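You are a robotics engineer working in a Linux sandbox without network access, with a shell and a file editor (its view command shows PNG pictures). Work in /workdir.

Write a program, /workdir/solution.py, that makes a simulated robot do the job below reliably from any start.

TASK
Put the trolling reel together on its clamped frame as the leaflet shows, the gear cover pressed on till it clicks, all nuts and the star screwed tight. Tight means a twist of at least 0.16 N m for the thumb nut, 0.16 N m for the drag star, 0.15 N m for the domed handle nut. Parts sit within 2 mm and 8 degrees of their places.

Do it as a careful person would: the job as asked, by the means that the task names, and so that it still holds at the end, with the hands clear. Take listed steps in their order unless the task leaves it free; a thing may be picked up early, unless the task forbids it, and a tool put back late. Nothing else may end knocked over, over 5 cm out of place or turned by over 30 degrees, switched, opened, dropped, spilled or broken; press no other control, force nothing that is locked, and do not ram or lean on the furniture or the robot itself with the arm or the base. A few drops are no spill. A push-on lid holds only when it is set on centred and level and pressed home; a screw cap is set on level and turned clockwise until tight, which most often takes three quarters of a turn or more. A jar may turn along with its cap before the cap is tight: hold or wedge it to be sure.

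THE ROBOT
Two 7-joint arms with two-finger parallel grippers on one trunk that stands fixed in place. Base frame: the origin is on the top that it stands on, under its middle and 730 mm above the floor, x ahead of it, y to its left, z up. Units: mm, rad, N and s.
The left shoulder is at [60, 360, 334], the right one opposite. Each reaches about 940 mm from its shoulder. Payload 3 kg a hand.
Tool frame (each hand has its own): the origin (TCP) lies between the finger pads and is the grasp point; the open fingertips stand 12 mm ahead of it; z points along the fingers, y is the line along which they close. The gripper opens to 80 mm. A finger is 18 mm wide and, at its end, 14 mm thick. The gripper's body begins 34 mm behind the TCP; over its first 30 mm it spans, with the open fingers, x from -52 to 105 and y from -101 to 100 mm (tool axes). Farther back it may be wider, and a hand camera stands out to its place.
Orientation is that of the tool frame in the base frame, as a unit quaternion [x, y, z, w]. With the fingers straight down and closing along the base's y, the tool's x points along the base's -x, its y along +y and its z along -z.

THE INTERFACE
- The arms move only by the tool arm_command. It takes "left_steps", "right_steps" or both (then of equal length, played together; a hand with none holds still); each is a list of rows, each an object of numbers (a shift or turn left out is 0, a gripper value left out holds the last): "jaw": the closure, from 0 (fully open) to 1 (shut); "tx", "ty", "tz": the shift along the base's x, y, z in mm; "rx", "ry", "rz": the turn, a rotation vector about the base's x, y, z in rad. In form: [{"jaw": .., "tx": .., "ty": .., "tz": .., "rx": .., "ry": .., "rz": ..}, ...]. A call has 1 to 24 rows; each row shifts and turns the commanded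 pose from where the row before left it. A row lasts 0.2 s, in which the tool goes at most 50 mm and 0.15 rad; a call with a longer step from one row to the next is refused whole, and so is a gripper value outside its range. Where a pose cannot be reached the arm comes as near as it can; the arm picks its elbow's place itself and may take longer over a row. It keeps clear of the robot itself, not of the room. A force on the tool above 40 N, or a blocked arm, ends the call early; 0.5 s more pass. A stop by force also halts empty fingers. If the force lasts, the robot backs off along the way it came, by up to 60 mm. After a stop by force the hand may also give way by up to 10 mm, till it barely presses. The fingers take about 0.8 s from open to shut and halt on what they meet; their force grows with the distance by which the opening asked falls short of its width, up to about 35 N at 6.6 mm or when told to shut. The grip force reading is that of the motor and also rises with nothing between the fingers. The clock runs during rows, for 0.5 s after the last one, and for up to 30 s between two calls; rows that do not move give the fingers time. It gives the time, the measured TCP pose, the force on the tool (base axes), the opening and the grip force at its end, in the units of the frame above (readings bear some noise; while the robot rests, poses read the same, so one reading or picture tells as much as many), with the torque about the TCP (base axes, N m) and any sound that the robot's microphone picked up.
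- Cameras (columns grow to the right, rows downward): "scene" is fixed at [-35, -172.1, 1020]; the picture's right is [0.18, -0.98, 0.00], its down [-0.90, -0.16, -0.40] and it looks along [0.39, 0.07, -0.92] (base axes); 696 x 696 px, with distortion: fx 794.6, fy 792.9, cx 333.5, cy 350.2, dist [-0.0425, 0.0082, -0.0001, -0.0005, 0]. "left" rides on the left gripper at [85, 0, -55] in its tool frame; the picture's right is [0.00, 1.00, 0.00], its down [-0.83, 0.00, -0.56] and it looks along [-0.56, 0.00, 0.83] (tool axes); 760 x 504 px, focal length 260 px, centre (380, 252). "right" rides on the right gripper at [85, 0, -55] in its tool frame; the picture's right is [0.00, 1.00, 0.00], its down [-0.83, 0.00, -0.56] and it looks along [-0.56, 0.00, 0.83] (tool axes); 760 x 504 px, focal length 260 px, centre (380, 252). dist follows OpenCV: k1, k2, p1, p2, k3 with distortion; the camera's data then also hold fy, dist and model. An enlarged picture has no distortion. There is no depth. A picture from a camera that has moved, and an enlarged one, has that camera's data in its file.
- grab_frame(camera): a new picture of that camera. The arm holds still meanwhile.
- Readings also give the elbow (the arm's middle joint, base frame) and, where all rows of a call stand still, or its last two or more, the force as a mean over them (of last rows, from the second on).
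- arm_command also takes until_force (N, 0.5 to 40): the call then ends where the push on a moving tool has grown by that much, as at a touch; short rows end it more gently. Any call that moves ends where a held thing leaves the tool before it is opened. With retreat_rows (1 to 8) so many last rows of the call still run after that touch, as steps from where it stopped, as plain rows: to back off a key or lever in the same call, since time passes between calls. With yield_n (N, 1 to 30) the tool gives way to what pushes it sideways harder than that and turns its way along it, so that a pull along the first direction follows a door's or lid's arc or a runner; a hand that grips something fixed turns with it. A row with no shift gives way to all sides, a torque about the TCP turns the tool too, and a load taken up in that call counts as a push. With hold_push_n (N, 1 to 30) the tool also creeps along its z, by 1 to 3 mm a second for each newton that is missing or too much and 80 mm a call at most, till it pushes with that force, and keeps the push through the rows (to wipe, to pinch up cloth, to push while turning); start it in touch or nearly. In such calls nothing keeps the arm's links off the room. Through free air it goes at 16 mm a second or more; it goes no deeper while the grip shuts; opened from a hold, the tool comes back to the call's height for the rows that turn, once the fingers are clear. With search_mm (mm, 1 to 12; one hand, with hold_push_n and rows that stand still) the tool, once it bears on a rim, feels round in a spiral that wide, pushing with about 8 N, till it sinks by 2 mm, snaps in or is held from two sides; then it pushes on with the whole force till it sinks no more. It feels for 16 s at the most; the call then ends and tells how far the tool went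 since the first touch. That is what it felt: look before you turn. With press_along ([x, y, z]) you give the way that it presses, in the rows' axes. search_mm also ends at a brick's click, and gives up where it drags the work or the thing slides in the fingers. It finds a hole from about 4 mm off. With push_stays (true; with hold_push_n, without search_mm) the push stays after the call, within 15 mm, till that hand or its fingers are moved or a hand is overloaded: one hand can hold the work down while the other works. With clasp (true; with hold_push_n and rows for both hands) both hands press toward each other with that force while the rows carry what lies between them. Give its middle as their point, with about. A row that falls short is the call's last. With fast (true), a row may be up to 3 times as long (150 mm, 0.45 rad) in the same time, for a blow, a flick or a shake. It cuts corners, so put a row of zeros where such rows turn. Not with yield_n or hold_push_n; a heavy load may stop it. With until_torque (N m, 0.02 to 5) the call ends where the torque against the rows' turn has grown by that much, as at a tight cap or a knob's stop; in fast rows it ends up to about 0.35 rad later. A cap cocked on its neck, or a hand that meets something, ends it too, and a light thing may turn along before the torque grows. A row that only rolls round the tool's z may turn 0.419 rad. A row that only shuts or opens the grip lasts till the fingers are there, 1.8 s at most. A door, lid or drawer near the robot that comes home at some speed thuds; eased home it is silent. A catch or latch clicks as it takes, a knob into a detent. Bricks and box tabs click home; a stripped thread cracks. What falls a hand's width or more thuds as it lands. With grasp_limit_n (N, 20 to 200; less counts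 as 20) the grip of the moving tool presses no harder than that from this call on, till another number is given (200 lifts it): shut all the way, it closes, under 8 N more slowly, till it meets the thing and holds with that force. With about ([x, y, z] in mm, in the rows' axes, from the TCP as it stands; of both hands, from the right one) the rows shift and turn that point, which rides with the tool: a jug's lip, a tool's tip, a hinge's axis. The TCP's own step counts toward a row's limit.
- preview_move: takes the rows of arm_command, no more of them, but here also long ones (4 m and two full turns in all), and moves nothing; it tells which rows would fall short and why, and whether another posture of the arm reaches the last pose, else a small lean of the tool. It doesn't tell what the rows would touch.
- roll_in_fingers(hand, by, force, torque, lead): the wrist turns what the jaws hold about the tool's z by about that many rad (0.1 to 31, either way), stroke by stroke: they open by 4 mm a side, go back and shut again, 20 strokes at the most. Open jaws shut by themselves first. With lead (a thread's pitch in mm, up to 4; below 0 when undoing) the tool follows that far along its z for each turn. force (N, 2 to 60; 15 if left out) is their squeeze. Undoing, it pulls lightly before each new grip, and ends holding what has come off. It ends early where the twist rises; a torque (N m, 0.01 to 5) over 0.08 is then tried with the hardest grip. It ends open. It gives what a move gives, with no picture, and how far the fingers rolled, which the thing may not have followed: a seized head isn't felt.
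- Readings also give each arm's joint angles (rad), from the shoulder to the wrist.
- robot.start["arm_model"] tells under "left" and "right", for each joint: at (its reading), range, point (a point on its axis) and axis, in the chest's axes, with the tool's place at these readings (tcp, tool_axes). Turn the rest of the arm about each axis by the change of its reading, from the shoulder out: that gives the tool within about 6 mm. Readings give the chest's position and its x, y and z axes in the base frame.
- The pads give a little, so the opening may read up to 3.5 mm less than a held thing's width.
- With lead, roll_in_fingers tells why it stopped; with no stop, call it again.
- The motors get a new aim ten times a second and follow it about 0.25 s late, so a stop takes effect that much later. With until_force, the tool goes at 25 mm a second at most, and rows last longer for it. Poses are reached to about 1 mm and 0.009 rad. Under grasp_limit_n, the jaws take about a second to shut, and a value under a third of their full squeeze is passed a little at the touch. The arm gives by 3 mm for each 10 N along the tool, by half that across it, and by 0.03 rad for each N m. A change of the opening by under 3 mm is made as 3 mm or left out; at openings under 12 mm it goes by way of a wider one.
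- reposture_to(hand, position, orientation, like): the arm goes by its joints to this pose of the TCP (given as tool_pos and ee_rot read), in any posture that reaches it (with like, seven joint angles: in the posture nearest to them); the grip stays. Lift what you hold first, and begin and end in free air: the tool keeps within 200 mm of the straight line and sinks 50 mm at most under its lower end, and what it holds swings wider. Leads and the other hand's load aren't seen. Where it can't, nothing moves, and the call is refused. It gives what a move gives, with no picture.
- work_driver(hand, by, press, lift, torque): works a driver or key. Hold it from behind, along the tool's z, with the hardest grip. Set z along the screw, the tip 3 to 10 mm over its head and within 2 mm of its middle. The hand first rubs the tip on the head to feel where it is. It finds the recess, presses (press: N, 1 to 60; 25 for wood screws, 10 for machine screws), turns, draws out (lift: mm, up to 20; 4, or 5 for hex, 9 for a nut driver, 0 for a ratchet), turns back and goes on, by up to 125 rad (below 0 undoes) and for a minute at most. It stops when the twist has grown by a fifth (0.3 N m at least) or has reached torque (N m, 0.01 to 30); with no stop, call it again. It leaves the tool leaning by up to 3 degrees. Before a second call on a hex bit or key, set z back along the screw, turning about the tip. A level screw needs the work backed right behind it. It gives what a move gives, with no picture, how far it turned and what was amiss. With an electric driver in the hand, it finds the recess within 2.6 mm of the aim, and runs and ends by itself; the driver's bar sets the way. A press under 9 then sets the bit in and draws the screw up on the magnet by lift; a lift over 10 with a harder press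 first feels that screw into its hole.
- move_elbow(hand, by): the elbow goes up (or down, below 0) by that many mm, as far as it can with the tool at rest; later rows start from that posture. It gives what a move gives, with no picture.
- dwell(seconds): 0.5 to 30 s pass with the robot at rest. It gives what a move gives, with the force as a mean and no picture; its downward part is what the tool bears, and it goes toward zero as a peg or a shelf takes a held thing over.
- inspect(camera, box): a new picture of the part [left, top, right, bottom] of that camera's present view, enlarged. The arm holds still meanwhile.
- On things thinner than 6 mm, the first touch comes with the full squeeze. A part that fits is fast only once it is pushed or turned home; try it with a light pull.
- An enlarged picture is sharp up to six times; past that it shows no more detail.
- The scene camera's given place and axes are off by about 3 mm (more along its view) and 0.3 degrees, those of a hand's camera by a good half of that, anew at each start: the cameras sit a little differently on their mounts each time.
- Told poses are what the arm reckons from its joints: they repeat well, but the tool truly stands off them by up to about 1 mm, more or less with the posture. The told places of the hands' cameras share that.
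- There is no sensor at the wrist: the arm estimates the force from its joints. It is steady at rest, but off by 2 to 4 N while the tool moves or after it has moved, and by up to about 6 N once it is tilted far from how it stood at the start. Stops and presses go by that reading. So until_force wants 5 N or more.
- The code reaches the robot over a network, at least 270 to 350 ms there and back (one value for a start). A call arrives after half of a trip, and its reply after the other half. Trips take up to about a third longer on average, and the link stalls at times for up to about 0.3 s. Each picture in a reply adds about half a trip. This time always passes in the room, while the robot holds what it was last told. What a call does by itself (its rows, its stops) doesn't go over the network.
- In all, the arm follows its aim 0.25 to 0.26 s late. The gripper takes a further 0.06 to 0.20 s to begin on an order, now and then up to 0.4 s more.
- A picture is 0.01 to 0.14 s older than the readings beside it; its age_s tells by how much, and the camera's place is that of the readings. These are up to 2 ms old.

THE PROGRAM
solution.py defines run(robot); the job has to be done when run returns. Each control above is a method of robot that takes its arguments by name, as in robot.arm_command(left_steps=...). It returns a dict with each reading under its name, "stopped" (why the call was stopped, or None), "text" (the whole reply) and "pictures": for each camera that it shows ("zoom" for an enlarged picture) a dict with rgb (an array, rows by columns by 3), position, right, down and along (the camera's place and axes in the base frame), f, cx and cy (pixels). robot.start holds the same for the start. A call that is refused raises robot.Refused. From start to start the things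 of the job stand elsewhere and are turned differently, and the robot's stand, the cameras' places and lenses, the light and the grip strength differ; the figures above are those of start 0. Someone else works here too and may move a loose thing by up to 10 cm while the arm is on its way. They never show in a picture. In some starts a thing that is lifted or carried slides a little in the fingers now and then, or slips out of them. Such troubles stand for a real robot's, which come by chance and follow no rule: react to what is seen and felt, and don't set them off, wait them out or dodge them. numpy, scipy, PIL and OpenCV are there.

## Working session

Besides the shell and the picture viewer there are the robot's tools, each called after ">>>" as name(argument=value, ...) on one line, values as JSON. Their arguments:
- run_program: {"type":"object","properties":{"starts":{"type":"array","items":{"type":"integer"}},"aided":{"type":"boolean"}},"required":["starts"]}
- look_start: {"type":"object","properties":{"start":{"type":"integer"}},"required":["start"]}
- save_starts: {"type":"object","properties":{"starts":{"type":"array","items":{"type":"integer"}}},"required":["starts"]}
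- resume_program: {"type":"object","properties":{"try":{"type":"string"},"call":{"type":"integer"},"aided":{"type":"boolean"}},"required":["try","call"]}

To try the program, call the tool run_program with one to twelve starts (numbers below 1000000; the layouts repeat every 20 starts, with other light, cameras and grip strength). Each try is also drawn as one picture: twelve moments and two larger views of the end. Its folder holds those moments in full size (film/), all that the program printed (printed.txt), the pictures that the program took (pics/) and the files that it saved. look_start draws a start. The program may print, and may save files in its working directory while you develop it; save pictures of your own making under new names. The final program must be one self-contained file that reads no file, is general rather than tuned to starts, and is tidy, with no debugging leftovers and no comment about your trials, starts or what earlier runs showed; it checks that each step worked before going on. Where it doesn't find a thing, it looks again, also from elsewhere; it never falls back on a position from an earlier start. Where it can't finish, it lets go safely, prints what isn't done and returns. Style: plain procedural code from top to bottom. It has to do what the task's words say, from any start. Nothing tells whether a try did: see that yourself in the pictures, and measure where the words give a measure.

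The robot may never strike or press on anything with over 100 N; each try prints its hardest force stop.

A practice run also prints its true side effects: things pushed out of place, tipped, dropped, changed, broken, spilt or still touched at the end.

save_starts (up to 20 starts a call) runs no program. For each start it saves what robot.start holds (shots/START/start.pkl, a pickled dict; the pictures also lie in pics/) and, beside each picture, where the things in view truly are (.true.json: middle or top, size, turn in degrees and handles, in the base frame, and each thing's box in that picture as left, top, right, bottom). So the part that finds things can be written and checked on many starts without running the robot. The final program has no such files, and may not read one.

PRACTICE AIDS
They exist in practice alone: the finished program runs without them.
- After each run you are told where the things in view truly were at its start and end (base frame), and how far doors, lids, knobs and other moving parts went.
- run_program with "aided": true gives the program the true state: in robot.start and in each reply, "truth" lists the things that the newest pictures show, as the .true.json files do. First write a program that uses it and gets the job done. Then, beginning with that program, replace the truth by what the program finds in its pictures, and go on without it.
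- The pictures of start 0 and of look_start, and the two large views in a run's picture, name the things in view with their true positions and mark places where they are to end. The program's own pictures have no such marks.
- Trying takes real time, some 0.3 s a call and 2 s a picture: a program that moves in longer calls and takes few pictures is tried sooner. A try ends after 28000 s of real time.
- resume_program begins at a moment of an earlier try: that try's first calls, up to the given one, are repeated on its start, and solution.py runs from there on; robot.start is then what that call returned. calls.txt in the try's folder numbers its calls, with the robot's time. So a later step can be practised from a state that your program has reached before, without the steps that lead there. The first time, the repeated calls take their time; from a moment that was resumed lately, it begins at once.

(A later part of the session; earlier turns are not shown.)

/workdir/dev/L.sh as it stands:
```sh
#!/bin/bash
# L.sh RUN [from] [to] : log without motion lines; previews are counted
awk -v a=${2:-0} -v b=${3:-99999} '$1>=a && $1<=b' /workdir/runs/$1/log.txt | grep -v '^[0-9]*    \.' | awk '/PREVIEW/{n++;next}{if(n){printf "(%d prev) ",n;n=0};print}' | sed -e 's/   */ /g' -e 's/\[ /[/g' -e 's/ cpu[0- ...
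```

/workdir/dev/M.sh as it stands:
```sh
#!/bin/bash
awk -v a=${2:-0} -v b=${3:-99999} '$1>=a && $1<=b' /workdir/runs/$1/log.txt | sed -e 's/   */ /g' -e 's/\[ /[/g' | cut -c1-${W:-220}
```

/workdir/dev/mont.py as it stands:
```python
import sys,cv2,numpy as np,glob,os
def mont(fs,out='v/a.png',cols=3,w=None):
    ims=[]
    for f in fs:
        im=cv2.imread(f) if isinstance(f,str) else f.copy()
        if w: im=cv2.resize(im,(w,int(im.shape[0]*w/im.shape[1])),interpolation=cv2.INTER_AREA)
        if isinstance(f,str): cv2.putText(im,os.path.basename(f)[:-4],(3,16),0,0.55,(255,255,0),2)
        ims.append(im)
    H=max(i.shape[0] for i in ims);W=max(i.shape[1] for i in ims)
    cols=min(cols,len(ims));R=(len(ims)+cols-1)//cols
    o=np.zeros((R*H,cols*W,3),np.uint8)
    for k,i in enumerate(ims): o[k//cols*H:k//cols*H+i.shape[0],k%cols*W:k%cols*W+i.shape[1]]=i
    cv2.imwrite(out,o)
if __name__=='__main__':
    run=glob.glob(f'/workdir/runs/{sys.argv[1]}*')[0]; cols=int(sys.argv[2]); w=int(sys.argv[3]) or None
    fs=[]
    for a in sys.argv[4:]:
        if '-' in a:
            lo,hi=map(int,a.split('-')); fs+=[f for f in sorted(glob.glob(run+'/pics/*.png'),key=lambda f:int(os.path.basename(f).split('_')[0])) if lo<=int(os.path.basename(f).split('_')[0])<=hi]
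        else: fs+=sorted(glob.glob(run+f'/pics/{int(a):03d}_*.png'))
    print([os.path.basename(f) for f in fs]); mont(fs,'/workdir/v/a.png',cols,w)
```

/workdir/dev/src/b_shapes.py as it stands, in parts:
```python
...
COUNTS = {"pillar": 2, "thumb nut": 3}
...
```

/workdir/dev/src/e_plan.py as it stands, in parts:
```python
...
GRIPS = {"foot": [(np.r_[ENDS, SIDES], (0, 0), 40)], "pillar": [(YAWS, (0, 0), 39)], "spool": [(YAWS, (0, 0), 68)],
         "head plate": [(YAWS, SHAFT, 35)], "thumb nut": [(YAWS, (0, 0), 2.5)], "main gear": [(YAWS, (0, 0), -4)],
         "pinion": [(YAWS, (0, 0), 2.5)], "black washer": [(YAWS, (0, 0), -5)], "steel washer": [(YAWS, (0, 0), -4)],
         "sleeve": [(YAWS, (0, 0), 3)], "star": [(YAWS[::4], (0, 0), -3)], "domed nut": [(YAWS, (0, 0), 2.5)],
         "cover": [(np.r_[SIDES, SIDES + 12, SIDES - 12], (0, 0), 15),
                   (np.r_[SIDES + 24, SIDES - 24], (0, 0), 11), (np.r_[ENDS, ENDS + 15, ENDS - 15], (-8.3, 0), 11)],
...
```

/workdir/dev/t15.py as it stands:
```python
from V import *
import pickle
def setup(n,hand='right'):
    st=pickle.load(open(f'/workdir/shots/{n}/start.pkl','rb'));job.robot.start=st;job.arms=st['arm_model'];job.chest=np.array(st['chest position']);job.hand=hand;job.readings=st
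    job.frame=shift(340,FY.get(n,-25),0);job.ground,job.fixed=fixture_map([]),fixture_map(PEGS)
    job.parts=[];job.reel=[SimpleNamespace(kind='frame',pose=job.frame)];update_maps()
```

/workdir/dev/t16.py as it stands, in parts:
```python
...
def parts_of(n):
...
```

```bash
cd /workdir; cat dev/src/c_find.py; python3 dev/O.py 118o60 116o78 116o71 116o72; cat dev/O.py | head -20
```

```text
# ---------------------------------------------------------------------------------------------------- finding parts

CELL, LEVEL, WAYS = 2.0, 4.0, 6  # the edge volume's cell, the step between its levels and its number of directions
FLOORS = np.array([0, 8, 16, 24])  # heights over the base of a search that a part may rest at


def flattened(view, corner, size, cell, height):
    """The view as it would lie on a level plane, with x down the rows, and where it covers that plane."""
    into = inverse(eye_of(view)) @ shift(*corner, height)
    lens = np.array([[view.f, 0, view.centre[0]], [0, view.f, view.centre[1]], [0, 0, 1]])
    warp = lens @ np.c_[cell * into[:3, 1], cell * into[:3, 0], into[:3, 3]]
    level = int(np.clip(np.log2(cell * view.f / (eye_of(view)[2, 3] - height)), 0, 3))
    warp[:2] /= 2 ** level
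    source, how = view.levels[level], cv2.INTER_LINEAR | cv2.WARP_INVERSE_MAP
    covered = cv2.warpPerspective(np.ones(source.shape[:2], np.uint8), warp, tuple(size[::-1]), flags=how)
    return cv2.warpPerspective(source, warp, tuple(size[::-1]), flags=how, borderMode=cv2.BORDER_REPLICATE), covered


def edge_volume(views, corner, size, base, levels):
    """For each level from the base up, direction and cell: how well the views agree that an edge runs there."""
    layers, border = [], 90
    for view in [view for view in views if eye_of(view)[2, 3] > base + 20]:
        eye, start = eye_of(view)[:3, 3] - [0, 0, base], corner - border
        flat, covered = flattened(view, start, 2 * size + 2 * border, CELL / 2, base)
        flat = cv2.GaussianBlur(BRIGHTNESS[flat], (0, 0), 0.6)
        slopes = [cv2.Sobel(flat, -1, *order) / 4 for order in ((0, 1), (1, 0))]
        xx, xy, yy = [np.einsum("ijk,ijk->ij", slopes[a], slopes[b]) for a, b in ((0, 0), (0, 1), (1, 1))]
        strengths = [np.sqrt(np.abs(xx * np.sin(way) ** 2 - xy * np.sin(2 * way) + yy * np.cos(way) ** 2))
                     for way in np.linspace(0, np.pi, WAYS, endpoint=False, dtype=np.float32)]
        away = norm(start + CELL * grid(*map(np.arange, size + border)) - eye[:2]).reshape(size + border) / eye[2]
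        weight = 255 * cv2.erode(covered, np.ones((5, 5)))[::2, ::2] / (1 + away ** 2) ** 3
        maps = [(strength - strengths[way - WAYS // 2] - cv2.GaussianBlur(strength, (0, 0), 2.5) / 2).clip(0) ** 2
                for way, strength in enumerate(strengths)]
        maps = [cv2.dilate(square / (square + 0.12 ** 2), np.ones((3, 3)))[::2, ::2] * weight for square in maps]
        layers.append((eye, np.array([*maps, weight]).astype(np.uint8)))
    volume = np.zeros((levels, WAYS, *size), np.uint8)
    for level in range(levels):
        total = np.zeros((WAYS + 1, *size), np.float32)
        for eye, maps in layers:
            scale = eye[2] / max(eye[2] - level * LEVEL, 1)
            offset = ((scale - 1) * (corner - eye[:2]) + border) / CELL
            warp = np.array([[scale, 0, offset[1]], [0, scale, offset[0]]])
            for summed, source in zip(total, maps):
                summed += cv2.warpAffine(source, warp, tuple(size[::-1]), flags=cv2.INTER_LINEAR | cv2.WARP_INVERSE_MAP)
        volume[level] = 255 * total[:-1] / (total[-1] + 5)
    return volume


def rests(kind, dropped):
    """The ways a part may rest on the plane z = 0 with its middle over the origin, in groups of all its turns."""
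    shape, leans = SHAPES[kind], [(lean, 0) for lean in LYING.get(kind, ())]
    step = min(20 * DEG, 4 / shape.radius)
    if dropped:
        leans = list(product((25, 55, 90), range(0, PERIODS.get(kind, 1), 90)))
        leans += [] if kind in REVERSIBLE else [(180 - lean, side) for lean, side in [(0, 0), *leans] if lean < 90]
    for lean, side in [(0, 0), *leans]:
        period = (360 if lean % 180 else PERIODS.get(kind, 1)) * DEG
        pose = turn(y=lean * DEG) @ turn(z=side * DEG) @ shift(*-shape.middle)
        pose[2, 3] -= placed(pose, shape.skin)[:, 2].min()
        yield [turn(z=yaw) @ pose for yaw in np.linspace(0, period, int(np.ceil(period / step)), endpoint=False)]


def hunches(kind, dropped, volume, corner, base, floors, count):
    """The poses in which the part's edges, as seen from above, find most support in the volume."""
    shape, size = SHAPES[kind], np.array(volume.shape[2:])
    pad = int(shape.radius / CELL) + 2
    under = cells(corner + CELL * grid(*map(np.arange, size)).reshape(*size, 2))
    supports = np.where(job.ground > 45, 0, job.heights if dropped else job.fixed.clip(0, 19))
    lowest, highest = -widened(-job.ground, 4)[under] - base, widened(supports, 0.7 * shape.radius)[under] - base
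    floors = {floor: fits for floor in floors if (fits := (lowest < floor + 4) & (highest > floor - 4)).any()}
    for poses in rests(kind, dropped):
        edges = seen_edges(shape, placed(inverse(poses[0]), [1, 1, 300]))
        edges = edges[np.abs(unit(edges[:, 1]) @ poses[0][2, :3]) < 0.5]
        edges = edges[np.linspace(0, len(edges) - 1, min(len(edges), 64)).astype(int)]
        poses = [(shift(z=floor) @ pose, fits) for pose in poses for floor, fits in floors.items()]
        best, which = np.zeros(size, np.uint16), np.zeros(size, np.uint16)
        for number, (pose, fits) in enumerate(poses):
            along = edges[:, 1] @ pose[:3, :3].T
            ways = np.rint(np.arctan2(along[:, 1], along[:, 0]) / np.pi * WAYS).astype(int) % WAYS
            total = np.zeros(size + 2 * pad, np.uint16)
            for (x, y, level), way in zip(np.rint(placed(pose, edges[:, 0]) / [CELL, CELL, LEVEL]).astype(int), ways):
                total[pad - x:pad - x + size[0], pad - y:pad - y + size[1]] += volume[min(level, len(volume) - 1), way]
            total = total[pad:-pad, pad:-pad] * fits
            which[total > best] = number
            best = np.maximum(best, total)
        for _ in range(count):
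            spot = np.unravel_index(best.argmax(), best.shape)
            if best[spot]:
                yield shift(*(corner + CELL * np.array(spot)), base) @ poses[which[spot]][0]
            cv2.circle(best, (int(spot[1]), int(spot[0])), 5, 0, -1)


def in_sight(point, eyes, heights):
    """From which of the eyes nothing on the height map hides the point."""
    rays = point + np.linspace(0.2, 1, 40)[:, None, None] * (eyes - point)
    return (rays[..., 2] > heights[cells(rays)] - 6).all(0)


def best_views(views, point, count):
    """The views that show the point largest and most nearly from above."""
    def merit(view):
        local = placed(inverse(eye_of(view)), point)
        upward = unit(eye_of(view)[:3, 3] - point)[2]
        shown = local[2] > 0 and in_picture(view, pixels(view, local), 8) and in_sight(point, eye_of(view)[None, :3, 3], job.heights)[0]
        return shown * upward * view.f / norm(local)

    return [view for view in sorted(views, key=merit)[:-count - 1:-1] if merit(view) > 0]


def agreement(shape, pose, views, slack, others=()):
    """From 0 to 1: how well the shape's edges lie on those of the views, in every direction alike."""
    matched, total = np.zeros(4), np.full(4, 1e-6)
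    for view in views:
        edges = edges_in(view, shape, pose, others)
        if len(edges) > 5:
            found = probe(view, pose, edges, 2 * slack)
            worth = (found.worth * np.exp(-0.5 * (found.misses / slack) ** 2)).max(1)
            runs = edges[:, 1] @ pose[:3, :3].T @ eye_of(view)[:3, :3]
            lengthwise = (pose[:3, 1] @ eye_of(view)[:3, :3])[:2] @ [1, 1j]
            ways = np.rint(np.angle(runs[:, :2] @ [1, 1j] * np.conj(lengthwise)) * 4 / np.pi).astype(int) % 4
            matched += np.bincount(ways, found.lengths * worth, 4)
            total += np.bincount(ways, found.lengths, 4)
    return np.exp(np.average(np.log(matched / total + 0.02), weights=np.sqrt(total)))


def refined(kind, pose, views, spread, reaches, others=(), axes=np.eye(3)):
    """Fits a part, first coarsely and then with its teeth. Gives its pose and how well that matches."""
    shape = SHAPES[kind]
    if kind in TEETH and pose[2, 2] > 0.8:
        count, shape = TEETH[kind]
        pose, reaches = fit(shape, pose, views, spread, reaches[:-1], others, axes), (1.0, 0.7)
        pose = max((pose @ turn(z=step * np.pi / 2 / count) for step in range(4)),
                   key=lambda tried: agreement(shape, tried, views, 0.4, others))
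    pose = fit(shape, pose, views, spread, reaches, others, axes)
    return pose, agreement(shape, pose, views, 0.5, others)


def likeness(kind, pose, views):
    """From 0 to 1: how far the part has its colour, for which glare may stand, and its dark spots."""
    upright, spots, alike = pose[2, 2] > 0.8, DARK_SPOTS.get(kind, []), []
    for view in views:
        points = placed(inverse(eye_of(view)) @ pose, [*spots, *SHAPES[kind].skin[::3]])
        seen = colours(view, pixels(view, points)[None])[0].astype(float)
        red, green, blue = np.median(seen, axis=0)
        coldest, warmest, darkest, brightest = TINTS[kind]
        warmth, brightness = (red - blue) / (red + blue + 10), max(red, green, blue)
        tinted = (coldest < warmth < warmest or brightness > 235) and darkest <= brightness < brightest
        spotted = not spots or seen[:len(spots)].max() < 90
        alike.append((0.5 + 0.5 * tinted) * (0.6 + 0.4 * spotted if upright or kind == "handle" else 0.85))
    return np.mean(alike)


def sunk(points):
    """How deep the lowest of the points lie in the table or the furniture."""
    return np.percentile((job.ground[cells(points)] - points[:, 2]).clip(0), 95)


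def footing(kind, pose):
    """From 0 to 1: how well the part in this pose rests on something without reaching into it. On a leaflet it is only drawn."""
    x, y, _ = placed(inverse(job.frame) @ pose, SHAPES[kind].middle)
    if kind != "stand" and x > LEAFLET_FOOT and any(front < y < back for front, back in LEAFLETS):
        return 0
    points = placed(pose, SHAPES[kind].skin)
    gaps = points[:, 2] - job.heights[cells(points)]
    return (0.7 + 0.3 / (1 + (max(gaps.min(), 0) / 4) ** 4)) / (1 + (sunk(points) / 4) ** 2) * (1 if np.median(gaps) > -1.5 else 0.3)


def candidates(kinds, views, low, high, base=0, count=0, dropped=()):
    """Poses that parts of these kinds may have between two corners of the table, each with its score, the best first.

    With a count, that many are tried for each rest; without, two for each rest and floor. Dropped kinds may lie any way.
    """
    size, found = np.ceil((high - low) / CELL).astype(int), []
    tallest = max(2 * SHAPES[kind].radius for kind in kinds)
    volume = edge_volume(views, low, size, base, int(min(tallest + max(FLOORS), 104) / LEVEL) + 1)
    for kind in kinds:
        searches = [(FLOORS, COUNTS.get(kind, 1) - 1 + count)] if count else [([floor], 2) for floor in FLOORS]
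        lean = 0.15 if kind in dropped else 0.07
        for pose in [pose for search in searches for pose in hunches(kind, kind in dropped, volume, low, base, *search)]:
            near = best_views(views, placed(pose, SHAPES[kind].middle), 4)
            if near:
                pose, score = refined(kind, pose, near, [3, 3, 1.5, lean, lean, 0.1], (4, 2, 1.2))
                score *= likeness(kind, pose, near) * footing(kind, pose)
                found.append(SimpleNamespace(kind=kind, pose=pose, score=score, dropped=kind in dropped))
    return sorted(found, key=lambda part: -part.score)


def body(part):
    return placed(part.pose, SHAPES[part.kind].skin)


def middle_of(part):
    return placed(part.pose, SHAPES[part.kind].middle)


def overlap(first, second):
    """Whether two parts would take up the same room."""
    ground = [{tuple(cell) for cell in np.rint(body(part)[:, :2] / 3)} for part in (first, second)]
    return len(ground[0] & ground[1]) > 0.25 * min(map(len, ground))


def chosen(found, known=()):
    """The best candidates that fit together with the known parts, no more of a kind than there are."""
    parts = list(known)
    for part in sorted(found, key=lambda part: -part.score * SHAPES[part.kind].radius ** 0.2):
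        if sum(other.kind == part.kind for other in parts) < COUNTS.get(part.kind, 1) and not any(overlap(part, other) for other in parts):
            parts.append(part)
    return parts


def pinned_down(kind, views, part, reach):
    """The part of this kind that fits close views best near where a part was seen, or None."""
    shape, point, fits = SHAPES[kind], middle_of(part), []
    base = max(8 * round(body(part)[:, 2].min() / 8) - 16, 0)
    found = candidates([kind], views, point[:2] - reach - shape.radius, point[:2] + reach + shape.radius, base, 0, [kind] * part.dropped)
    poses = [other.pose for other in found if norm(middle_of(other) - point) < reach + 10]
    for end in (1, 0, -1):  # upright, lying and upside down
        for pose in [pose for pose in poses if int(pose[2, 2] / 0.8) == end][:2]:
            middle = placed(pose, shape.middle)
            if end:
                level = turned_about(middle, np.cross(pose[:3, 2], [0, 0, end])) @ pose
                level = turned_about(middle, np.cross(level[:3, 2], [0, 0, end])) @ level
                seeds = [(level, 0.003)] + [(turned_about(middle, (0.25 * np.cos(way), 0.25 * np.sin(way), 0)) @ level, 0.15)
                                            for way in np.arange(6) * 60 * DEG] + [(pose, 0.15)]
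            else:
                seeds = [(turned_about(middle, (0, 0, way)) @ pose, 0.1) for way in np.arange(8) * 45 * DEG]
            for seed, lean in seeds:
                fitted, score = refined(kind, seed, views, [3, 3, 3, lean, lean, 0.2], (np.clip(shape.radius / 6, 3, 8), 3, 1.5, 0.6))
                score *= likeness(kind, fitted, views) * footing(kind, fitted) * (1 if lean < 0.01 else 0.97 if shape.radius > 30 else 0.88)
                fits.append(SimpleNamespace(kind=kind, pose=fitted, score=score))
    return max(fits, key=lambda part: part.score, default=None)
import sys,glob,cv2,numpy as np,re
ims=[]
for a in sys.argv[1:]:
    s,n=a.split('o');d=sorted(glob.glob(f'/workdir/runs/*_start{s}'))[-1];im=cv2.imread(glob.glob(f'{d}/o{int(n):03d}_*.jpg')[0]);cv2.putText(im,s,(2,30),0,.5,(255,255,0),1);ims.append(im)
rows=[[]]
for im in ims:
    if sum(i.shape[1] for i in rows[-1])+im.shape[1]>1320: rows.append([])
    rows[-1].append(im)
cv2.imwrite('/workdir/v/a.png',np.vstack([np.pad(np.hstack(r),((0,0),(0,1320-sum(i.shape[1] for i in r)),(0,0))) for r in rows]))
```

View /workdir/v/a.png

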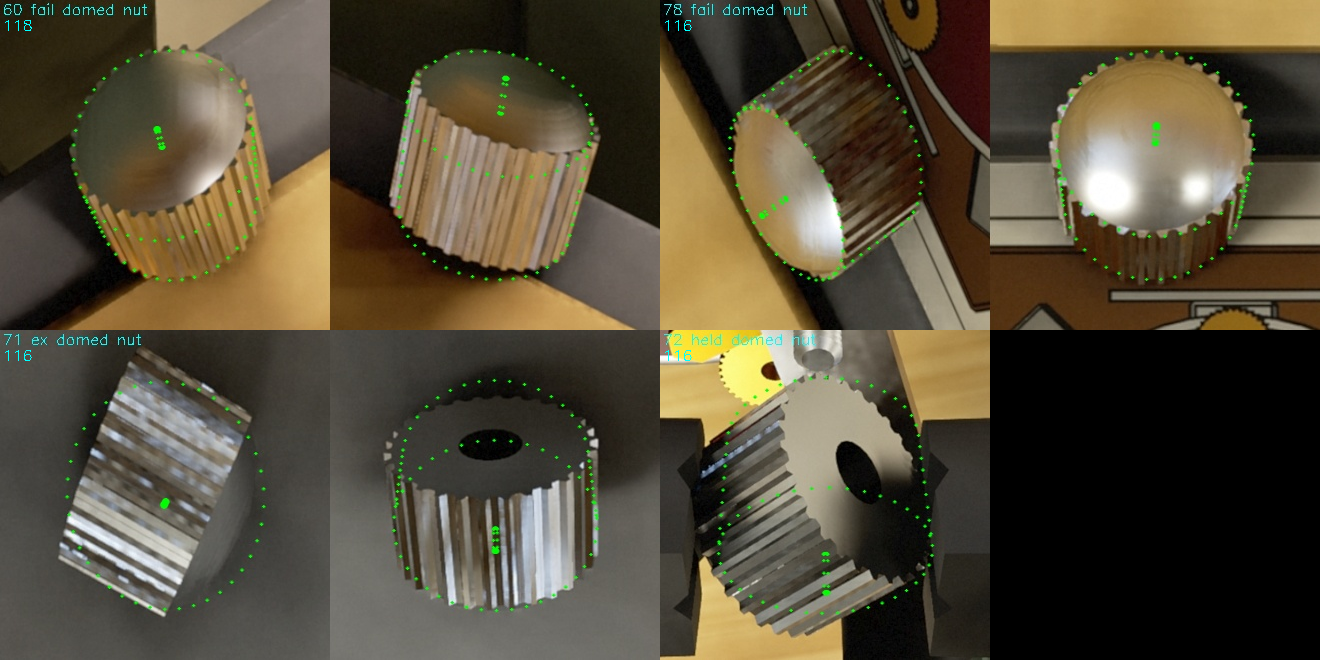

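```bash
cd /workdir; W=210 dev/L.sh 033_start106 0 900 | grep -v "TRUTH $" | head -42; echo; W=200 dev/L.sh 033_start113 | grep -i "pinion\|SETBACK" | head -22
```

```text
26 find_frame [337.8 -423.1 -0. ] y0.1 t0.0[0.45, 0.28, 0.3, 0.27, 0.19]
71 calibrate left [339.4 -424.7 -0. ] y-0.7 t0.0 mount[2.4 1.3 0.1] s0.91
116 calibrate right [339.4 -424.3 -0. ] y0.2 t0.0 mount[0.8 0.1 -0.3] s0.89
159 survey spool(450,-729)0.74 handle(231,-767)0.66 head(444,-563)0.64 cover(106,-528)0.69 black(349,-299)0.77 pinion(232,-492)0.84 sleeve(149,-638)0.81 star(330,-659)0.59 pillar(414,-234)0.56 thumb(494,-165)0.
159 TRUTH
159 plan_for pinion right yaw15 pitch10 open30 cost19.5 spot[300.2 -614.4 8. ]
199 examine pinion [232.2 -491.5 0.4] y5.9 t0.0 up1.0  o1
199 plan_for pinion right yaw30 pitch10 open30 cost19.2 spot[300.2 -614.4 8. ]
234 take pinion hover1.01 all0.99 d[-0. 0.1 -0. ] w14.6/16.4
243 has_slid pinion False d[0.4 -0.8 0.2] r[-0.4 -0.7 1.4] tight0.92 loose0.93 d[1.8 -0.9 -0.5] r[-0.3 0.1 1.5] o2
255 set_aside pinion [300.2 -614.3 8.2] y-74.9 t0.0
255 plan_for domed nut NONE
296 examine domed nut [206.7 -442. 0. ] y3.3 t0.1 up1.0  o3
296 plan_for domed nut NONE
296 == STEP 0 foot call 123
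296 plan_for foot right yaw90 pitch58 open44 cost45.1 spot[255.4 -683.2 8. ]
343 examine foot [196.5 -373.9 -0. ] y-79.1 t0.3 up1.0  o4
343 plan_for foot right yaw90 pitch58 open44 cost45.0 spot[255.4 -683.2 8. ]
(1 prev) 343 SETBACK do_step tep/bring/<genexpr>/fetch/take/take/travel/travel/route/passable_share : the hand cannot reach its goal
368 recover lost[]
368 plan_for foot right yaw90 pitch58 open64 cost40.2 spot[255.4 -683.2 8. ]
424 examine foot [196.7 -373.9 -0. ] y-79.1 t0.1 up1.0  o5
424 plan_for foot right yaw90 pitch52 open64 cost41.1 spot[255.4 -683.2 8. ]
(1 prev) 424 SETBACK do_step tep/bring/<genexpr>/fetch/take/take/travel/travel/route/passable_share : the hand cannot reach its goal
458 recover lost[]
458 plan_for foot right yaw90 pitch58 open64 cost49.2 spot[255.4 -683.2 8. ]
498 examine foot [196.7 -373.9 -0. ] y-79.1 t0.1 up1.0  o6
498 plan_for foot right yaw90 pitch58 open64 cost49.3 spot[255.4 -683.2 8. ]
(1 prev) 498 SETBACK do_step tep/bring/<genexpr>/fetch/take/take/travel/travel/route/passable_share : the hand cannot reach its goal
532 recover lost[]
532 plan_for foot right yaw90 pitch58 open80 cost44.0 spot[255.4 -683.2 8. ]
574 examine foot [196.8 -373.7 -0. ] y-79.1 t0.1 up1.0  o7
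574 plan_for foot right yaw90 pitch58 open80 cost44.0 spot[255.4 -683.2 8. ]
617 best foot [196.6 -373.9 -0.1] y-79.1 t0.4 0.83 o8
617 SETBACK do_step do_step/bring/<genexpr>/fetch/take/take : the foot did not come with the hand
621 recover lost[]
621 plan_for foot right yaw90 pitch58 open80 cost51.0 spot[255.4 -683.2 8. ]
662 examine foot [196.4 -382.5 16.3] y-76.9 t89.9 up0.0  o9 reel foot[191.0, -356.0, 11.0]y-167.0t90;
662 plan_for foot NONE
662 plan_for domed nut NONE
(10 prev) 703 examine domed nut [206.9 -441.9 0. ] y3.1 t0.0 up1.0  o10
703 plan_for domed nut NONE

156 plan_for pinion left yaw240 pitch-20 open78 cost15.3 spot[262.2 -24.1 8.3]
(1 prev) 228 examine pinion [201.2 -282.6 0. ] y7.9 t0.0 up1.0  o1
228 plan_for pinion left yaw240 pitch-20 open54 cost18.1 spot[262.2 -24.1 8.3]
262 best pinion [200.8 -283.1 0.1] y8.0 t0.0 0.08 o2
262 SETBACK clear_the_way clear_the_way/fetch/take/take : the pinion has moved
266 plan_for pinion left yaw60 pitch20 open54 cost19.3 spot[262. -24.3 8. ]
321 best pinion [178.6 -279. 5.4] y25.3 t30.9 0.33 o3
321 SETBACK clear_the_way clear_the_way/fetch/examine : the pinion is not where it was seen
388 plan_for pinion NONE
432 examine pinion [147. -298.5 0.9] y8.1 t0.0 up1.0  o4
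432 plan_for pinion NONE
749 plan_for pinion NONE
815 examine pinion [147. -299.1 0. ] y8.2 t0.0 up1.0  o17
815 plan_for pinion NONE
1178 SETBACK do_step do_step/bring/<genexpr>/fetch/take/take : the fingers met something on their way down to the thumb nut
1242 SETBACK do_step do_step/bring/<genexpr>/fetch/take/take : the fingers met something on their way down to the thumb nut
1283 SETBACK do_step do_step/bring/<genexpr>/fetch/take/take : the fingers met something on their way down to the thumb nut
1348 SETBACK do_step do_step/bring/<genexpr>/fetch/take/take : the fingers met something on their way down to the thumb nut
1900 == STEP 9 pinion call 767
1900 plan_for pinion NONE
1929 examine pinion [146.6 -298.4 1.1] y8.1 t0.0 up1.0  o44
1929 plan_for pinion NONE
```

```bash
cd /workdir; cat dev/src/b_shapes.py dev/src/c_fit.py; ls runs/033_start116/pics | head -8; head -5 runs/033_start116/calls.txt | cut -c1-150; cat dev/vt.py | head -20
```

```text
# ---------------------------------------------------------------------------------------------------- shapes

def circle(radius, x=0.0, y=0.0):
    angles = np.linspace(0, 2 * np.pi, 4 * int(np.clip(radius, 5, 20)), endpoint=False)
    return np.c_[x + radius * np.cos(angles), y + radius * np.sin(angles)]


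def oblong(left, right, front, back):
    return np.array([[left, front], [right, front], [right, back], [left, back]], float)


def repeated(corners, count):
    """An outline made of the same corners all the way round."""
    return np.vstack([np.dot(corners, turn(z=-2 * np.pi * step / count)[:2, :2]) for step in range(count)])


def hull(*outlines):
    return cv2.convexHull(np.vstack(outlines).astype(np.float32))[:, 0].astype(float)


def prism(low, high, *outlines, pose=np.eye(4)):
    """A block between two heights, with its edges and points on its skin. Outlines after the first are holes."""
    box = np.array([[*outlines[0].min(0), low], [*outlines[0].max(0), high]])
    mask = np.zeros((4 * np.ptp(box, axis=0)[:2] + 2).astype(int), np.uint8)
    cv2.fillPoly(mask, [np.rint(4 * (outline - box[0, :2]))[:, ::-1].astype(np.int32) for outline in outlines], 1)
    up, edges = np.array([0, 0, 1.0]), []  # a piece of edge is its middle, its run and the normals of its two faces
    spacing = np.clip(np.ptp(box, axis=0).max() / 16, 1.5, 4)
    for number, outline in enumerate(outlines):
        corners = np.c_[outline, np.zeros(len(outline))]
        sides = np.roll(corners, -1, 0) - corners
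        normals = unit(np.cross(sides, up)) * (-1 if number else 1)
        for corner, side, normal, previous in zip(corners, sides, normals, np.roll(normals, 1, 0)):
            for start, run, other in ((low, side, -up), (high, side, up), (low, (high - low) * up, previous)):
                count = max(1, round(norm(run) / spacing))
                edges += [[corner + start * up + (piece + 0.5) * run / count, run / count, normal, other] for piece in range(count)]
    edges = np.array(edges) @ pose[:3, :3].T
    edges[:, 0] += pose[:3, 3]
    faces = grid(*[np.arange(1, size, 8) for size in mask.shape]).astype(int)
    faces = faces[mask[tuple(faces.T)] > 0] / 4 + box[0, :2]
    skin = [edges[:, 0]] + [placed(pose, np.c_[faces, np.full(len(faces), z)]) for z in (low, high)]
    return SimpleNamespace(edges=edges, skin=np.vstack(skin), box=box, into=inverse(pose),
                           mask=cv2.erode(mask, np.ones((3, 3)), borderValue=0))


def thinned(points, spacing):
    return points[np.unique(np.rint(points / spacing), axis=0, return_index=True)[1]]


def solid(*prisms):
    skin = thinned(np.vstack([block.skin for block in prisms]), 1.5)
    middle = (skin.min(0) + skin.max(0)) / 2
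    return SimpleNamespace(prisms=prisms, edges=np.vstack([block.edges for block in prisms]), skin=skin,
                           middle=middle, radius=norm(skin - middle).max())


def hidden(shape, points, eye):
    """Which of the points the shape hides from the eye, all in the shape's own frame."""
    covered = np.zeros(len(points), bool)
    for block in shape.prisms:
        starts = placed(block.into, points)
        rays = placed(block.into, eye) - starts + 1e-6
        reach = (block.box[:, None] + [[[0.2]], [[-0.2]]] - starts) / rays
        enter, leave = reach.min(0).max(1).clip(0), reach.max(0).min(1).clip(None, 1)
        hit = enter < leave
        if hit.any():
            inside = starts[hit, :2] + rays[hit, :2] * np.linspace(enter[hit], leave[hit], 9)[..., None]
            index = np.rint(4 * (inside - block.box[0, :2])).astype(int)
            covered[hit] |= block.mask[index[..., 0], index[..., 1]].any(0)
    return covered


def seen_edges(shape, eye):
    """The shape's creases and outlines that show from the eye."""
    points, _, first, second = shape.edges.transpose(1, 0, 2)
    facing = [((eye - points) * normal).sum(1) > 0 for normal in (first, second)]
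    edges = shape.edges[np.where((first * second).sum(1) < 0.85, facing[0] | facing[1], facing[0] ^ facing[1])]
    return edges[~hidden(shape, edges[:, 0], eye)]


# Each part has its origin under its hole and is turned as in the finished reel.
RODS = [(-51.0, 0.0), (8.86, 50.23), (8.86, -50.23)]
SHAFT = (30.0, 0.0)
BLADE = np.array([(15, 19), (34, 24), (34, 32), (15, 37), (-15, 37), (-34, 32), (-34, 24), (-15, 19)], float)
SIDEWAYS = turn(z=np.pi / 2) @ turn(x=np.pi / 2)
SHAPES = {
    "stand": solid(prism(0, 22, oblong(-80, 80, -80, 80)), prism(22, 30, circle(57), circle(5.3))),
    "frame": solid(prism(29.9, 30, circle(55.8), circle(5.3)),
                   *[prism(30, 104.6, circle(2.5, *rod)) for rod in RODS],
                   *[prism(30, 37, circle(2, -51, y)) for y in (-11, 11)]),
    "foot": solid(prism(0, 56, oblong(-5.8, 5.8, -17, 17), circle(2.9), circle(2.4, 0, 11), circle(2.4, 0, -11)),
                  prism(20, 36, oblong(-13.3, -5.8, -12, 12)), prism(-16.3, -13.3, BLADE, pose=SIDEWAYS)),
    "pillar": solid(prism(0, 56, circle(6), circle(2.9))),
    "spool": solid(prism(0, 10, circle(5)), prism(10.5, 12, circle(43)), prism(12, 59, circle(38.5)),
                   prism(59, 61, circle(43)), prism(61, 63, circle(9)), prism(63, 91, circle(5))),
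    "head plate": solid(prism(3, 5, circle(60)), prism(0, 8, circle(55.8), circle(5.3), *[circle(2.9, *rod) for rod in RODS]),
                        prism(8, 9.5, circle(9, *SHAFT)),
                        prism(9.5, 54, circle(5, *SHAFT)), prism(54, 70, circle(3.1, *SHAFT))),
    "thumb nut": solid(prism(0, 4.2, circle(7)), prism(4.2, 14, circle(10.7), circle(2.9))),
    "main gear": solid(prism(0, 10, circle(22), circle(5.3))),
    "pinion": solid(prism(0, 14, circle(8.2), circle(5.3))),
    "black washer": solid(prism(0.4, 2.2, circle(18), circle(5.5))),
    "steel washer": solid(prism(0, 2.5, circle(16), circle(5.5))),
    "sleeve": solid(prism(0, 16, circle(8), circle(5.3))),
    "cover": solid(prism(0, 24, hull(circle(27.3), circle(14, -30)), circle(8.5))),
    "star": solid(prism(0, 10, repeated([(10.8, -6), (25.5, -3), (28, 0), (25.5, 3)], 6), circle(5.3))),
    "handle": solid(prism(0, 5, hull(circle(8, 0, 48), circle(8, 0, -48)), oblong(-3.4, 3.4, -3.4, 3.4)),
                    *[prism(9, 26.5, circle(8.7, 0, y)) for y in (-48, 48)]),
    "domed nut": solid(prism(-0.1, 0, circle(3.1)), prism(0, 13.5, circle(10.7)), prism(13.5, 17.5, circle(0.2))),
}
COUNTS = {"pillar": 2, "thumb nut": 3}
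TEETH = {  # the number of teeth and the toothed face
    "main gear": (42, solid(prism(9.9, 10, repeated([(21, -0.9), (22.7, -0.45), (22.7, 0.45), (21, 0.9)], 42), circle(5.3)))),
    "pinion": (14, solid(prism(13.9, 14, repeated([(7.2, -0.95), (9, -0.5), (9, 0.5), (7.2, 0.95)], 14), circle(5.3)))),
}
# The turn about its own axis after which a part looks the same again, and the turns that lay it on its side.
PERIODS = {"stand": 90, "foot": 360, "head plate": 360, "cover": 360, "star": 60, "handle": 180}
LYING = {"foot": (90, -90), "handle": (90,), "pillar": (90,), "thumb nut": (90,), "pinion": (90,), "sleeve": (90,),
         "domed nut": (90,)}
TALL = ("foot", "pillar")
REVERSIBLE = ("foot", "pillar", "pinion", "sleeve", "main gear", "black washer", "steel washer", "star")  # alike at both ends
# How each part looks: from and to which warmth (red against blue), and from and to which brightness.
BRASS, BLACK, PALE = (0.5, 1, 0, 256), (-1, 0.35, 0, 70), (-1, 0.35, 75, 256)
TINTS = {"stand": (0.15, 1, 0, 256), "thumb nut": BRASS, "main gear": BRASS, "star": BRASS, "head plate": BRASS, "cover": BLACK, "black washer": BLACK,
         "steel washer": PALE, "sleeve": PALE, "domed nut": (-1, 0.4, 0, 256), "pinion": (-1, 0.35, 0, 256),
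         "handle": (-1, 0.45, 0, 110), "foot": (-1, 0.5, 0, 190), "pillar": (-1, 0.6, 0, 256), "spool": (-1, 1, 0, 256)}
DARK_SPOTS = {"foot": [(0, y, 55) for y in (-11, 0, 11)], "pillar": [(0, 0, 55)], "thumb nut": [(0, 0, 13)],
              "pinion": [(0, 0, 12)], "handle": [(0, -48, 18), (0, 48, 18)]}


# ---------------------------------------------------------------------------------------------------- pictures

BRIGHTNESS = np.log(np.arange(256, dtype=np.float32) + 16)


def view_of(picture, camera):
    """A picture with its camera's told pose. The camera's name picks the correction of that pose."""
    pose = shift(*(picture["position"] + job.biases[camera]))
    pose[:3, :3] = Rotation.from_matrix(np.transpose([picture[axis] for axis in ("right", "down", "along")])).as_matrix()
    levels = [np.ascontiguousarray(picture["rgb"], np.uint8)]
    for _ in range(3):
        levels.append(cv2.pyrDown(levels[-1]))
    return SimpleNamespace(told=pose, camera=camera, f=picture["f"], centre=np.array([picture["cx"], picture["cy"]]) - 0.5,
                           levels=levels, size=np.array(levels[0].shape[1::-1]), blockers=[])


def eye_of(view):
    return view.told @ job.mounts[view.camera]


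def pixels(view, local):
    """Where points in the camera's frame lie in the picture."""
    return view.centre + view.f * local[..., :2] / np.maximum(local[..., 2:], 1)


def in_picture(view, spots, border=3):
    return ((spots > border) & (spots < view.size - border)).all(-1)


def colours(view, spots, level=0):
    return cv2.remap(view.levels[level], (spots / 2 ** level).astype(np.float32), None, cv2.INTER_LINEAR,
                     borderMode=cv2.BORDER_REPLICATE)


def edges_in(view, shape, pose, others=()):
    """The shape's edges that a view shows. Others are pairs of a shape and its pose that may be in the way."""
    eye = eye_of(view)
    edges = seen_edges(shape, placed(inverse(pose), eye[:3, 3]))
    edges = edges[in_picture(view, pixels(view, placed(inverse(eye) @ pose, edges[:, 0])))]
    for other, place in [*others, *view.blockers]:
        edges = edges[~hidden(other, placed(inverse(place) @ pose, edges[:, 0]), placed(inverse(place), eye[:3, 3]))]
    return edges


def probe(view, pose, edges, reach):
    """Looks for the picture's edges across those of the model, up to the reach.

    Gives for each piece of edge its place and the way across it in the camera's frame, its length in the picture,
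    and how far off in mm the picture's edges lie, with their worth from 0 to 1.
    """
    into = inverse(eye_of(view)) @ pose
    local = placed(into, edges[:, 0])
    spots = pixels(view, local)
    runs = pixels(view, local + edges[:, 1] @ into[:3, :3].T) - spots
    along = unit(runs)
    across = along[:, ::-1] * [1, -1]
    grain = np.median(local[:, 2]) / view.f
    step = max(reach / grain / 6, 0.7)
    level = int(np.clip(np.log2(step) + 0.3, 0, 3))
    count = int(np.ceil(reach / grain / step)) + 2
    offsets = step * np.arange(-count, count + 1)
    lines = spots[:, None] + offsets[:, None] * across[:, None]
    sides = [BRIGHTNESS[colours(view, lines + side * max(step, 1.2) * along[:, None], level)] for side in (-1, 0, 1)]
    profile = sum(sides) / 3
    strength = norm(profile[:, 2:] - profile[:, :-2]) - 0.7 * norm(sides[2] - sides[0])[:, 1:-1]
    before, middle, after = strength[:, :-2], strength[:, 1:-1], strength[:, 2:]
    between = (0.5 * (after - before) / np.maximum(2 * middle - before - after, 1e-6)).clip(-1, 1)
    peak = (middle >= before) & (middle > after) & (middle > 0)
    return SimpleNamespace(local=local, ways=np.c_[across, -(across * local[:, :2]).sum(1) / local[:, 2]], lengths=norm(runs),
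                           misses=(offsets[2:-2] + step * between) * local[:, 2:] / view.f,
                           worth=peak * middle ** 2 / (middle ** 2 + 0.12 ** 2))


def fit(shape, pose, views, spread, reaches, others=(), axes=np.eye(3), mount=False):
    """Moves the shape till its edges lie on those of the views, and gives that pose.

    The spread tells how far the pose may be off along and about the axes. With mount, the camera's own place on
    the hand is corrected too.
    """
    firmness = 1 / np.r_[spread, np.array([2, 2, 2, 0.005, 0.005, 0.005]) if mount else np.full(6, 1e-6)] ** 2
    total = np.zeros(12)
    for reach in reaches:
        shown = [(view, edges_in(view, shape, pose, others)) for view in views]
        for _ in range(3):
            normal, pull, middle = np.diag(firmness), -firmness * total, placed(pose, shape.middle)
            for view, edges in [pair for pair in shown if len(pair[1]) > 5]:
                found, eye = probe(view, pose, edges, reach), eye_of(view)
                worth = found.worth ** 2 * np.exp(-(found.misses / reach) ** 2)
                misses = found.misses[np.arange(len(edges)), worth.argmax(1)]
                weights = worth.max(1) / (1 + (3 * misses / reach) ** 2) * found.lengths / found.lengths.sum() * 600 / reach ** 2
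                turned = found.ways @ eye[:3, :3].T
                slopes = np.c_[turned @ axes, np.cross(placed(eye, found.local) - middle, turned) @ axes,
                               -found.ways, -np.cross(found.local, found.ways)]
                normal += slopes.T @ (slopes * weights[:, None])
                pull += slopes.T @ (weights * misses)
            step = np.linalg.solve(normal, pull)
            total += step
            pose = shift(*(middle + axes @ step[:3])) @ turn(*(axes @ step[3:6])) @ shift(*-middle) @ pose
            if mount:
                job.mounts[views[0].camera] = job.mounts[views[0].camera] @ shift(*step[6:9]) @ turn(*step[9:])
    return pose
000_left.json
000_left.png
000_right.json
000_right.png
000_scene.json
000_scene.png
011_zoom.json
011_zoom.png
1 0.7 s preview_move
2 6.4 s arm_command
3 8.5 s arm_command
4 10.4 s move_elbow
5 10.8 s preview_move
import numpy as np,cv2,json,glob,pickle,sys
sys.path.insert(0,'/workdir/dev')
from mont import mont
def load(run,n=None,kind='*'):
    f=run if n is None else sorted(glob.glob(f'/workdir/runs/{run}*/pics/{n:03d}_{kind}.png'))[0]
    d=json.load(open(f[:-4]+'.json'))
    for k in('position','right','down','along'): d[k]=np.array(d[k])
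    d['rgb']=cv2.imread(f)[...,::-1].copy(); return d
def proj(pic,P):
    d=np.asarray(P,float)-pic['position']
    z=d@pic['along']; x=d@pic['right']/z; y=d@pic['down']/z
    if 'dist' in pic:
        k1,k2,p1,p2,k3=pic['dist']; r=x*x+y*y; g=1+k1*r+k2*r*r
        x,y=x*g+2*p1*x*y+p2*(r+2*x*x),y*g+p1*(r+2*y*y)+2*p2*x*y
    return np.stack([pic['cx']+pic['f']*x,pic['cy']+pic.get('fy',pic['f'])*y],-1)
def rect(pic,O,U,V,ur,vr,res,step=5,gamma=1,grid=True):
    O,U,V=map(lambda a:np.array(a,float),(O,U,V))
    u=np.arange(ur[0],ur[1],res);v=np.arange(vr[1],vr[0],-res)
    P=O+u[None,:,None]*U+v[:,None,None]*V
    m=(proj(pic,P)-0.5).astype(np.float32)
```

```bash
cd /workdir; for r in 026_start6 027_start6 028_start66 029_start6; do echo == $r; W=170 dev/L.sh $r 0 700 | grep -i "foot\|SETBACK" | grep -v survey | head -12; done; grep PREVIEW runs/033_start106/log.txt | head -4 | cut -c1-300; dev/M.sh 033_start106 574 621 | grep -v PREV | cut -c1-170
```

```text
== 026_start6
== 027_start6
== 028_start66
182 == STEP 0 foot call 126
182 plan_for foot right yaw90 pitch58 open44 cost37.5 spot[258.4 -688.1 8. ]
227 examine foot [197. -374.3 -0.7] y-79.8 t0.3 up1.0  o1
227 plan_for foot NONE
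338 make_room foot
338 plan_for foot NONE
372 examine foot [196.6 -374.3 -0.9] y-79.9 t0.3 up1.0  o5
372 plan_for foot NONE
459 make_room foot
459 plan_for foot NONE
484 examine foot [196.5 -374.4 -0.6] y-79.9 t0.5 up1.0  o9
484 plan_for foot NONE
== 029_start6
343   PREVIEW r [ 202.7 -366.4   82.2] y48.9 t58.0 right hand would fall short: row 12 (row 12: the arm would meet the robot's body; short by 85.0 mm and 0.0 rad; no clear posture reaches the last pose from here; it does with the tool turned by [-0.14
424   PREVIEW r [ 195.9 -359.    82.5] y38.9 t52.1 right hand would fall short: row 7 (row 7: the arm would meet the robot's body; short by 8.0 mm and 0.035 rad; no clear posture reaches the last pose from here; it does with the tool turned by [0.122,
498   PREVIEW r [ 196.8 -358.4   82. ] y38.9 t58.1 right hand would fall short: row 7 (row 7: the arm would meet the robot's body; short by 6.0 mm and 0.035 rad; no clear posture reaches the last pose from here; it does with the tool turned by [-0.035
689   PREVIEW r [ 136.9 -562.9   50.8] y-120.0 t45.0 right hand would fall short: row 12, 13, 14, 15, 16, 17, 18, 19 (row 12: joint 1, 2 at its end (1 is at the shoulder); short by 12.0 mm and 0.122 rad; another posture of the arm reaches the last pose)
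574 . r arm [350.2 -369. 88.4] y0.3 t44.8 F [0.1 0.1 0.1] Tz-0.07 w 80.0 q3 1.05 q7 0.36 
574 examine foot [196.8 -373.7 -0. ] y-79.1 t0.1 up1.0 {'foot': 0.8} o7 cpu4.5
574 plan_for foot right yaw90 pitch58 open80 cost44.0 spot[255.4 -683.2 8. ] cpu50.9
606 . r arm [350.8 -369.3 127.2] y0.3 t44.7 F [1.4 0.4 -0.9] Tz0.09 w 80.0 q3 1.20 q7 0.27 
608 . r arm [194.9 -348.2 127.4] y26.1 t57.8 F [0.8 0.5 -0.1] Tz0.12 w 80.0 q3 1.69 q7 0.18 
610 . r arm [195.8 -347.6 81.6] y25.4 t58.5 F [0.5 -1.2 1.5] Tz-0.07 w 80.0 q3 1.11 q7 0.32 
611 . r arm [194.6 -347.9 81.8] y25.8 t58.3 F [0.3 -0.5 -0.7] Tz-0.10 w 80.0 q3 1.12 q7 0.32 
614 . r arm until_for=7 [195.2 -347.3 53.9] y25.9 t57.8 F [0.7 -0.3 1.1] Tz0.06 w 80.0 q3 0.95 q7 0.39 
616 . r arm [195.3 -347.2 53.8] y25.9 t57.8 F [0.8 -0.4 1.4] Tz0.06 w 0.0 q3 0.95 q7 0.39 
617 . r arm [195.3 -347.2 53.7] y25.9 t57.8 F [0.6 -0.4 1.2] Tz0.06 w 80.0 q3 0.95 q7 0.39 
617 best foot [196.6 -373.9 -0.1] y-79.1 t0.4 0.83 o8
617 SETBACK do_step do_step/bring/<genexpr>/fetch/take/take : the foot did not come with the hand
621 . r arm [194.6 -347.6 78.8] y25.9 t57.8 F [1.4 0.9 -1.8] Tz-0.18 w 80.0 q3 1.10 q7 0.31 
621 recover lost[] cpu0.0
621 plan_for foot right yaw90 pitch58 open80 cost51.0 spot[255.4 -683.2 8. ] cpu51.3awk: fatal: cannot open file `/workdir/runs/029_start6/log.txt' for reading: No such file or directory
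```

```bash
cd /workdir; ls runs/033_start106/film; python3 - <<'E'
import cv2,glob,numpy as np
f=sorted(glob.glob('/workdir/runs/033_start106/film/*.png'))
a=cv2.imread(f[3]);b=cv2.imread('/workdir/shots/6/pics/000_scene.png');print(a.shape)
a=cv2.resize(a,None,fx=696/a.shape[0],fy=696/a.shape[0])
cv2.imwrite('/workdir/v/a.png',np.hstack([a,b]))
E
```

```text
00_0s.png
01_45s.png
02_104s.png
03_150s.png
04_327s.png
05_528s.png
06_862s.png
07_1209s.png
08_1522s.png
09_1790s.png
10_2204s.png
11_2582s.png
(400, 640, 3)
```

View /workdir/v/a.png

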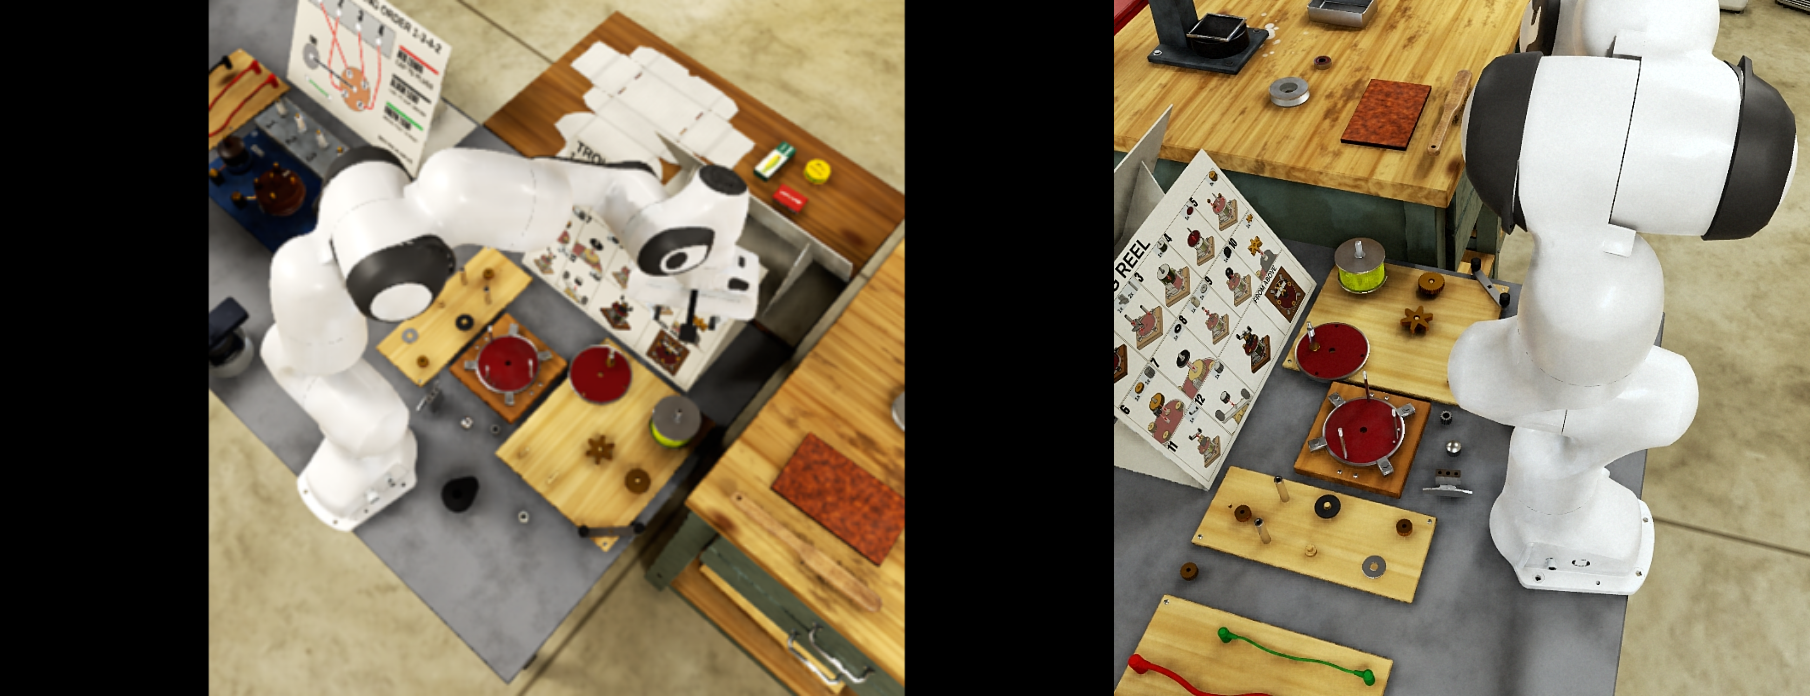

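```bash
cd /workdir/dev; export OMP_NUM_THREADS=1; sed -n 1,14p mock.py; cat > t47.py <<'E'
from t16 import *
for n in range(20):
    P=parts_of(n);print(n,len(P),[k for k in GRIPS if sum(p.kind==k for p in P)<COUNTS.get(k,1)],[(p.kind,p.centre.round().tolist(),p.tilt) for p in P if p.tilt>3])
E
python3 t47.py
```

```text
"""kinematic stand-in for the robot: rows are followed exactly"""
import pickle,json,numpy as np,importlib.util,sys,glob
from scipy.spatial.transform import Rotation as Rot
def module(path='/workdir/solution.py'):
    sp=importlib.util.spec_from_file_location('sol',path);m=importlib.util.module_from_spec(sp);sp.loader.exec_module(m);return m
def truth(n):
    T={}
    for f in glob.glob(f'/workdir/shots/{n}/pics/*.true.json'):
        d=json.load(open(f)); d=d if isinstance(d,list) else d.get('things',d)
        for t in d: T[(t['name'],tuple(t['centre']))]=t
    return list(T.values())
class Mock:
    class Refused(Exception): pass
    def __init__(s,n,m):
0 16 ['domed nut'] []
1 16 ['domed nut'] []
2 16 ['domed nut'] [('handle', [281.0, -203.0, 17.0], 87)]
3 16 ['domed nut'] []
4 16 ['domed nut'] []
5 16 ['domed nut'] [('cover', [185.0, -199.0, 17.0], 11)]
6 16 ['domed nut'] []
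7 16 ['domed nut'] []
8 16 ['domed nut'] []
9 16 ['domed nut'] [('thumb nut', [379.0, 251.0, 11.0], 90)]
10 16 ['thumb nut'] [('handle', [282.0, -600.0, 17.0], 87)]
11 16 ['domed nut'] [('foot', [484.0, 237.0, 11.0], 90)]
12 16 ['domed nut'] []
13 16 ['domed nut'] [('handle', [188.0, -483.0, 22.0], 7)]
14 16 ['domed nut'] []
15 16 ['domed nut'] []
16 16 ['thumb nut'] [('sleeve', [348.0, -115.0, 15.0], 15)]
17 16 ['domed nut'] [('spool', [459.0, -45.0, 45.0], 16)]
18 16 ['domed nut'] [('handle', [220.0, -107.0, 23.0], 10)]
19 16 ['domed nut'] [('spool', [237.0, -114.0, 51.0], 11), ('sleeve', [176.0, -288.0, 7.0], 90)]
```

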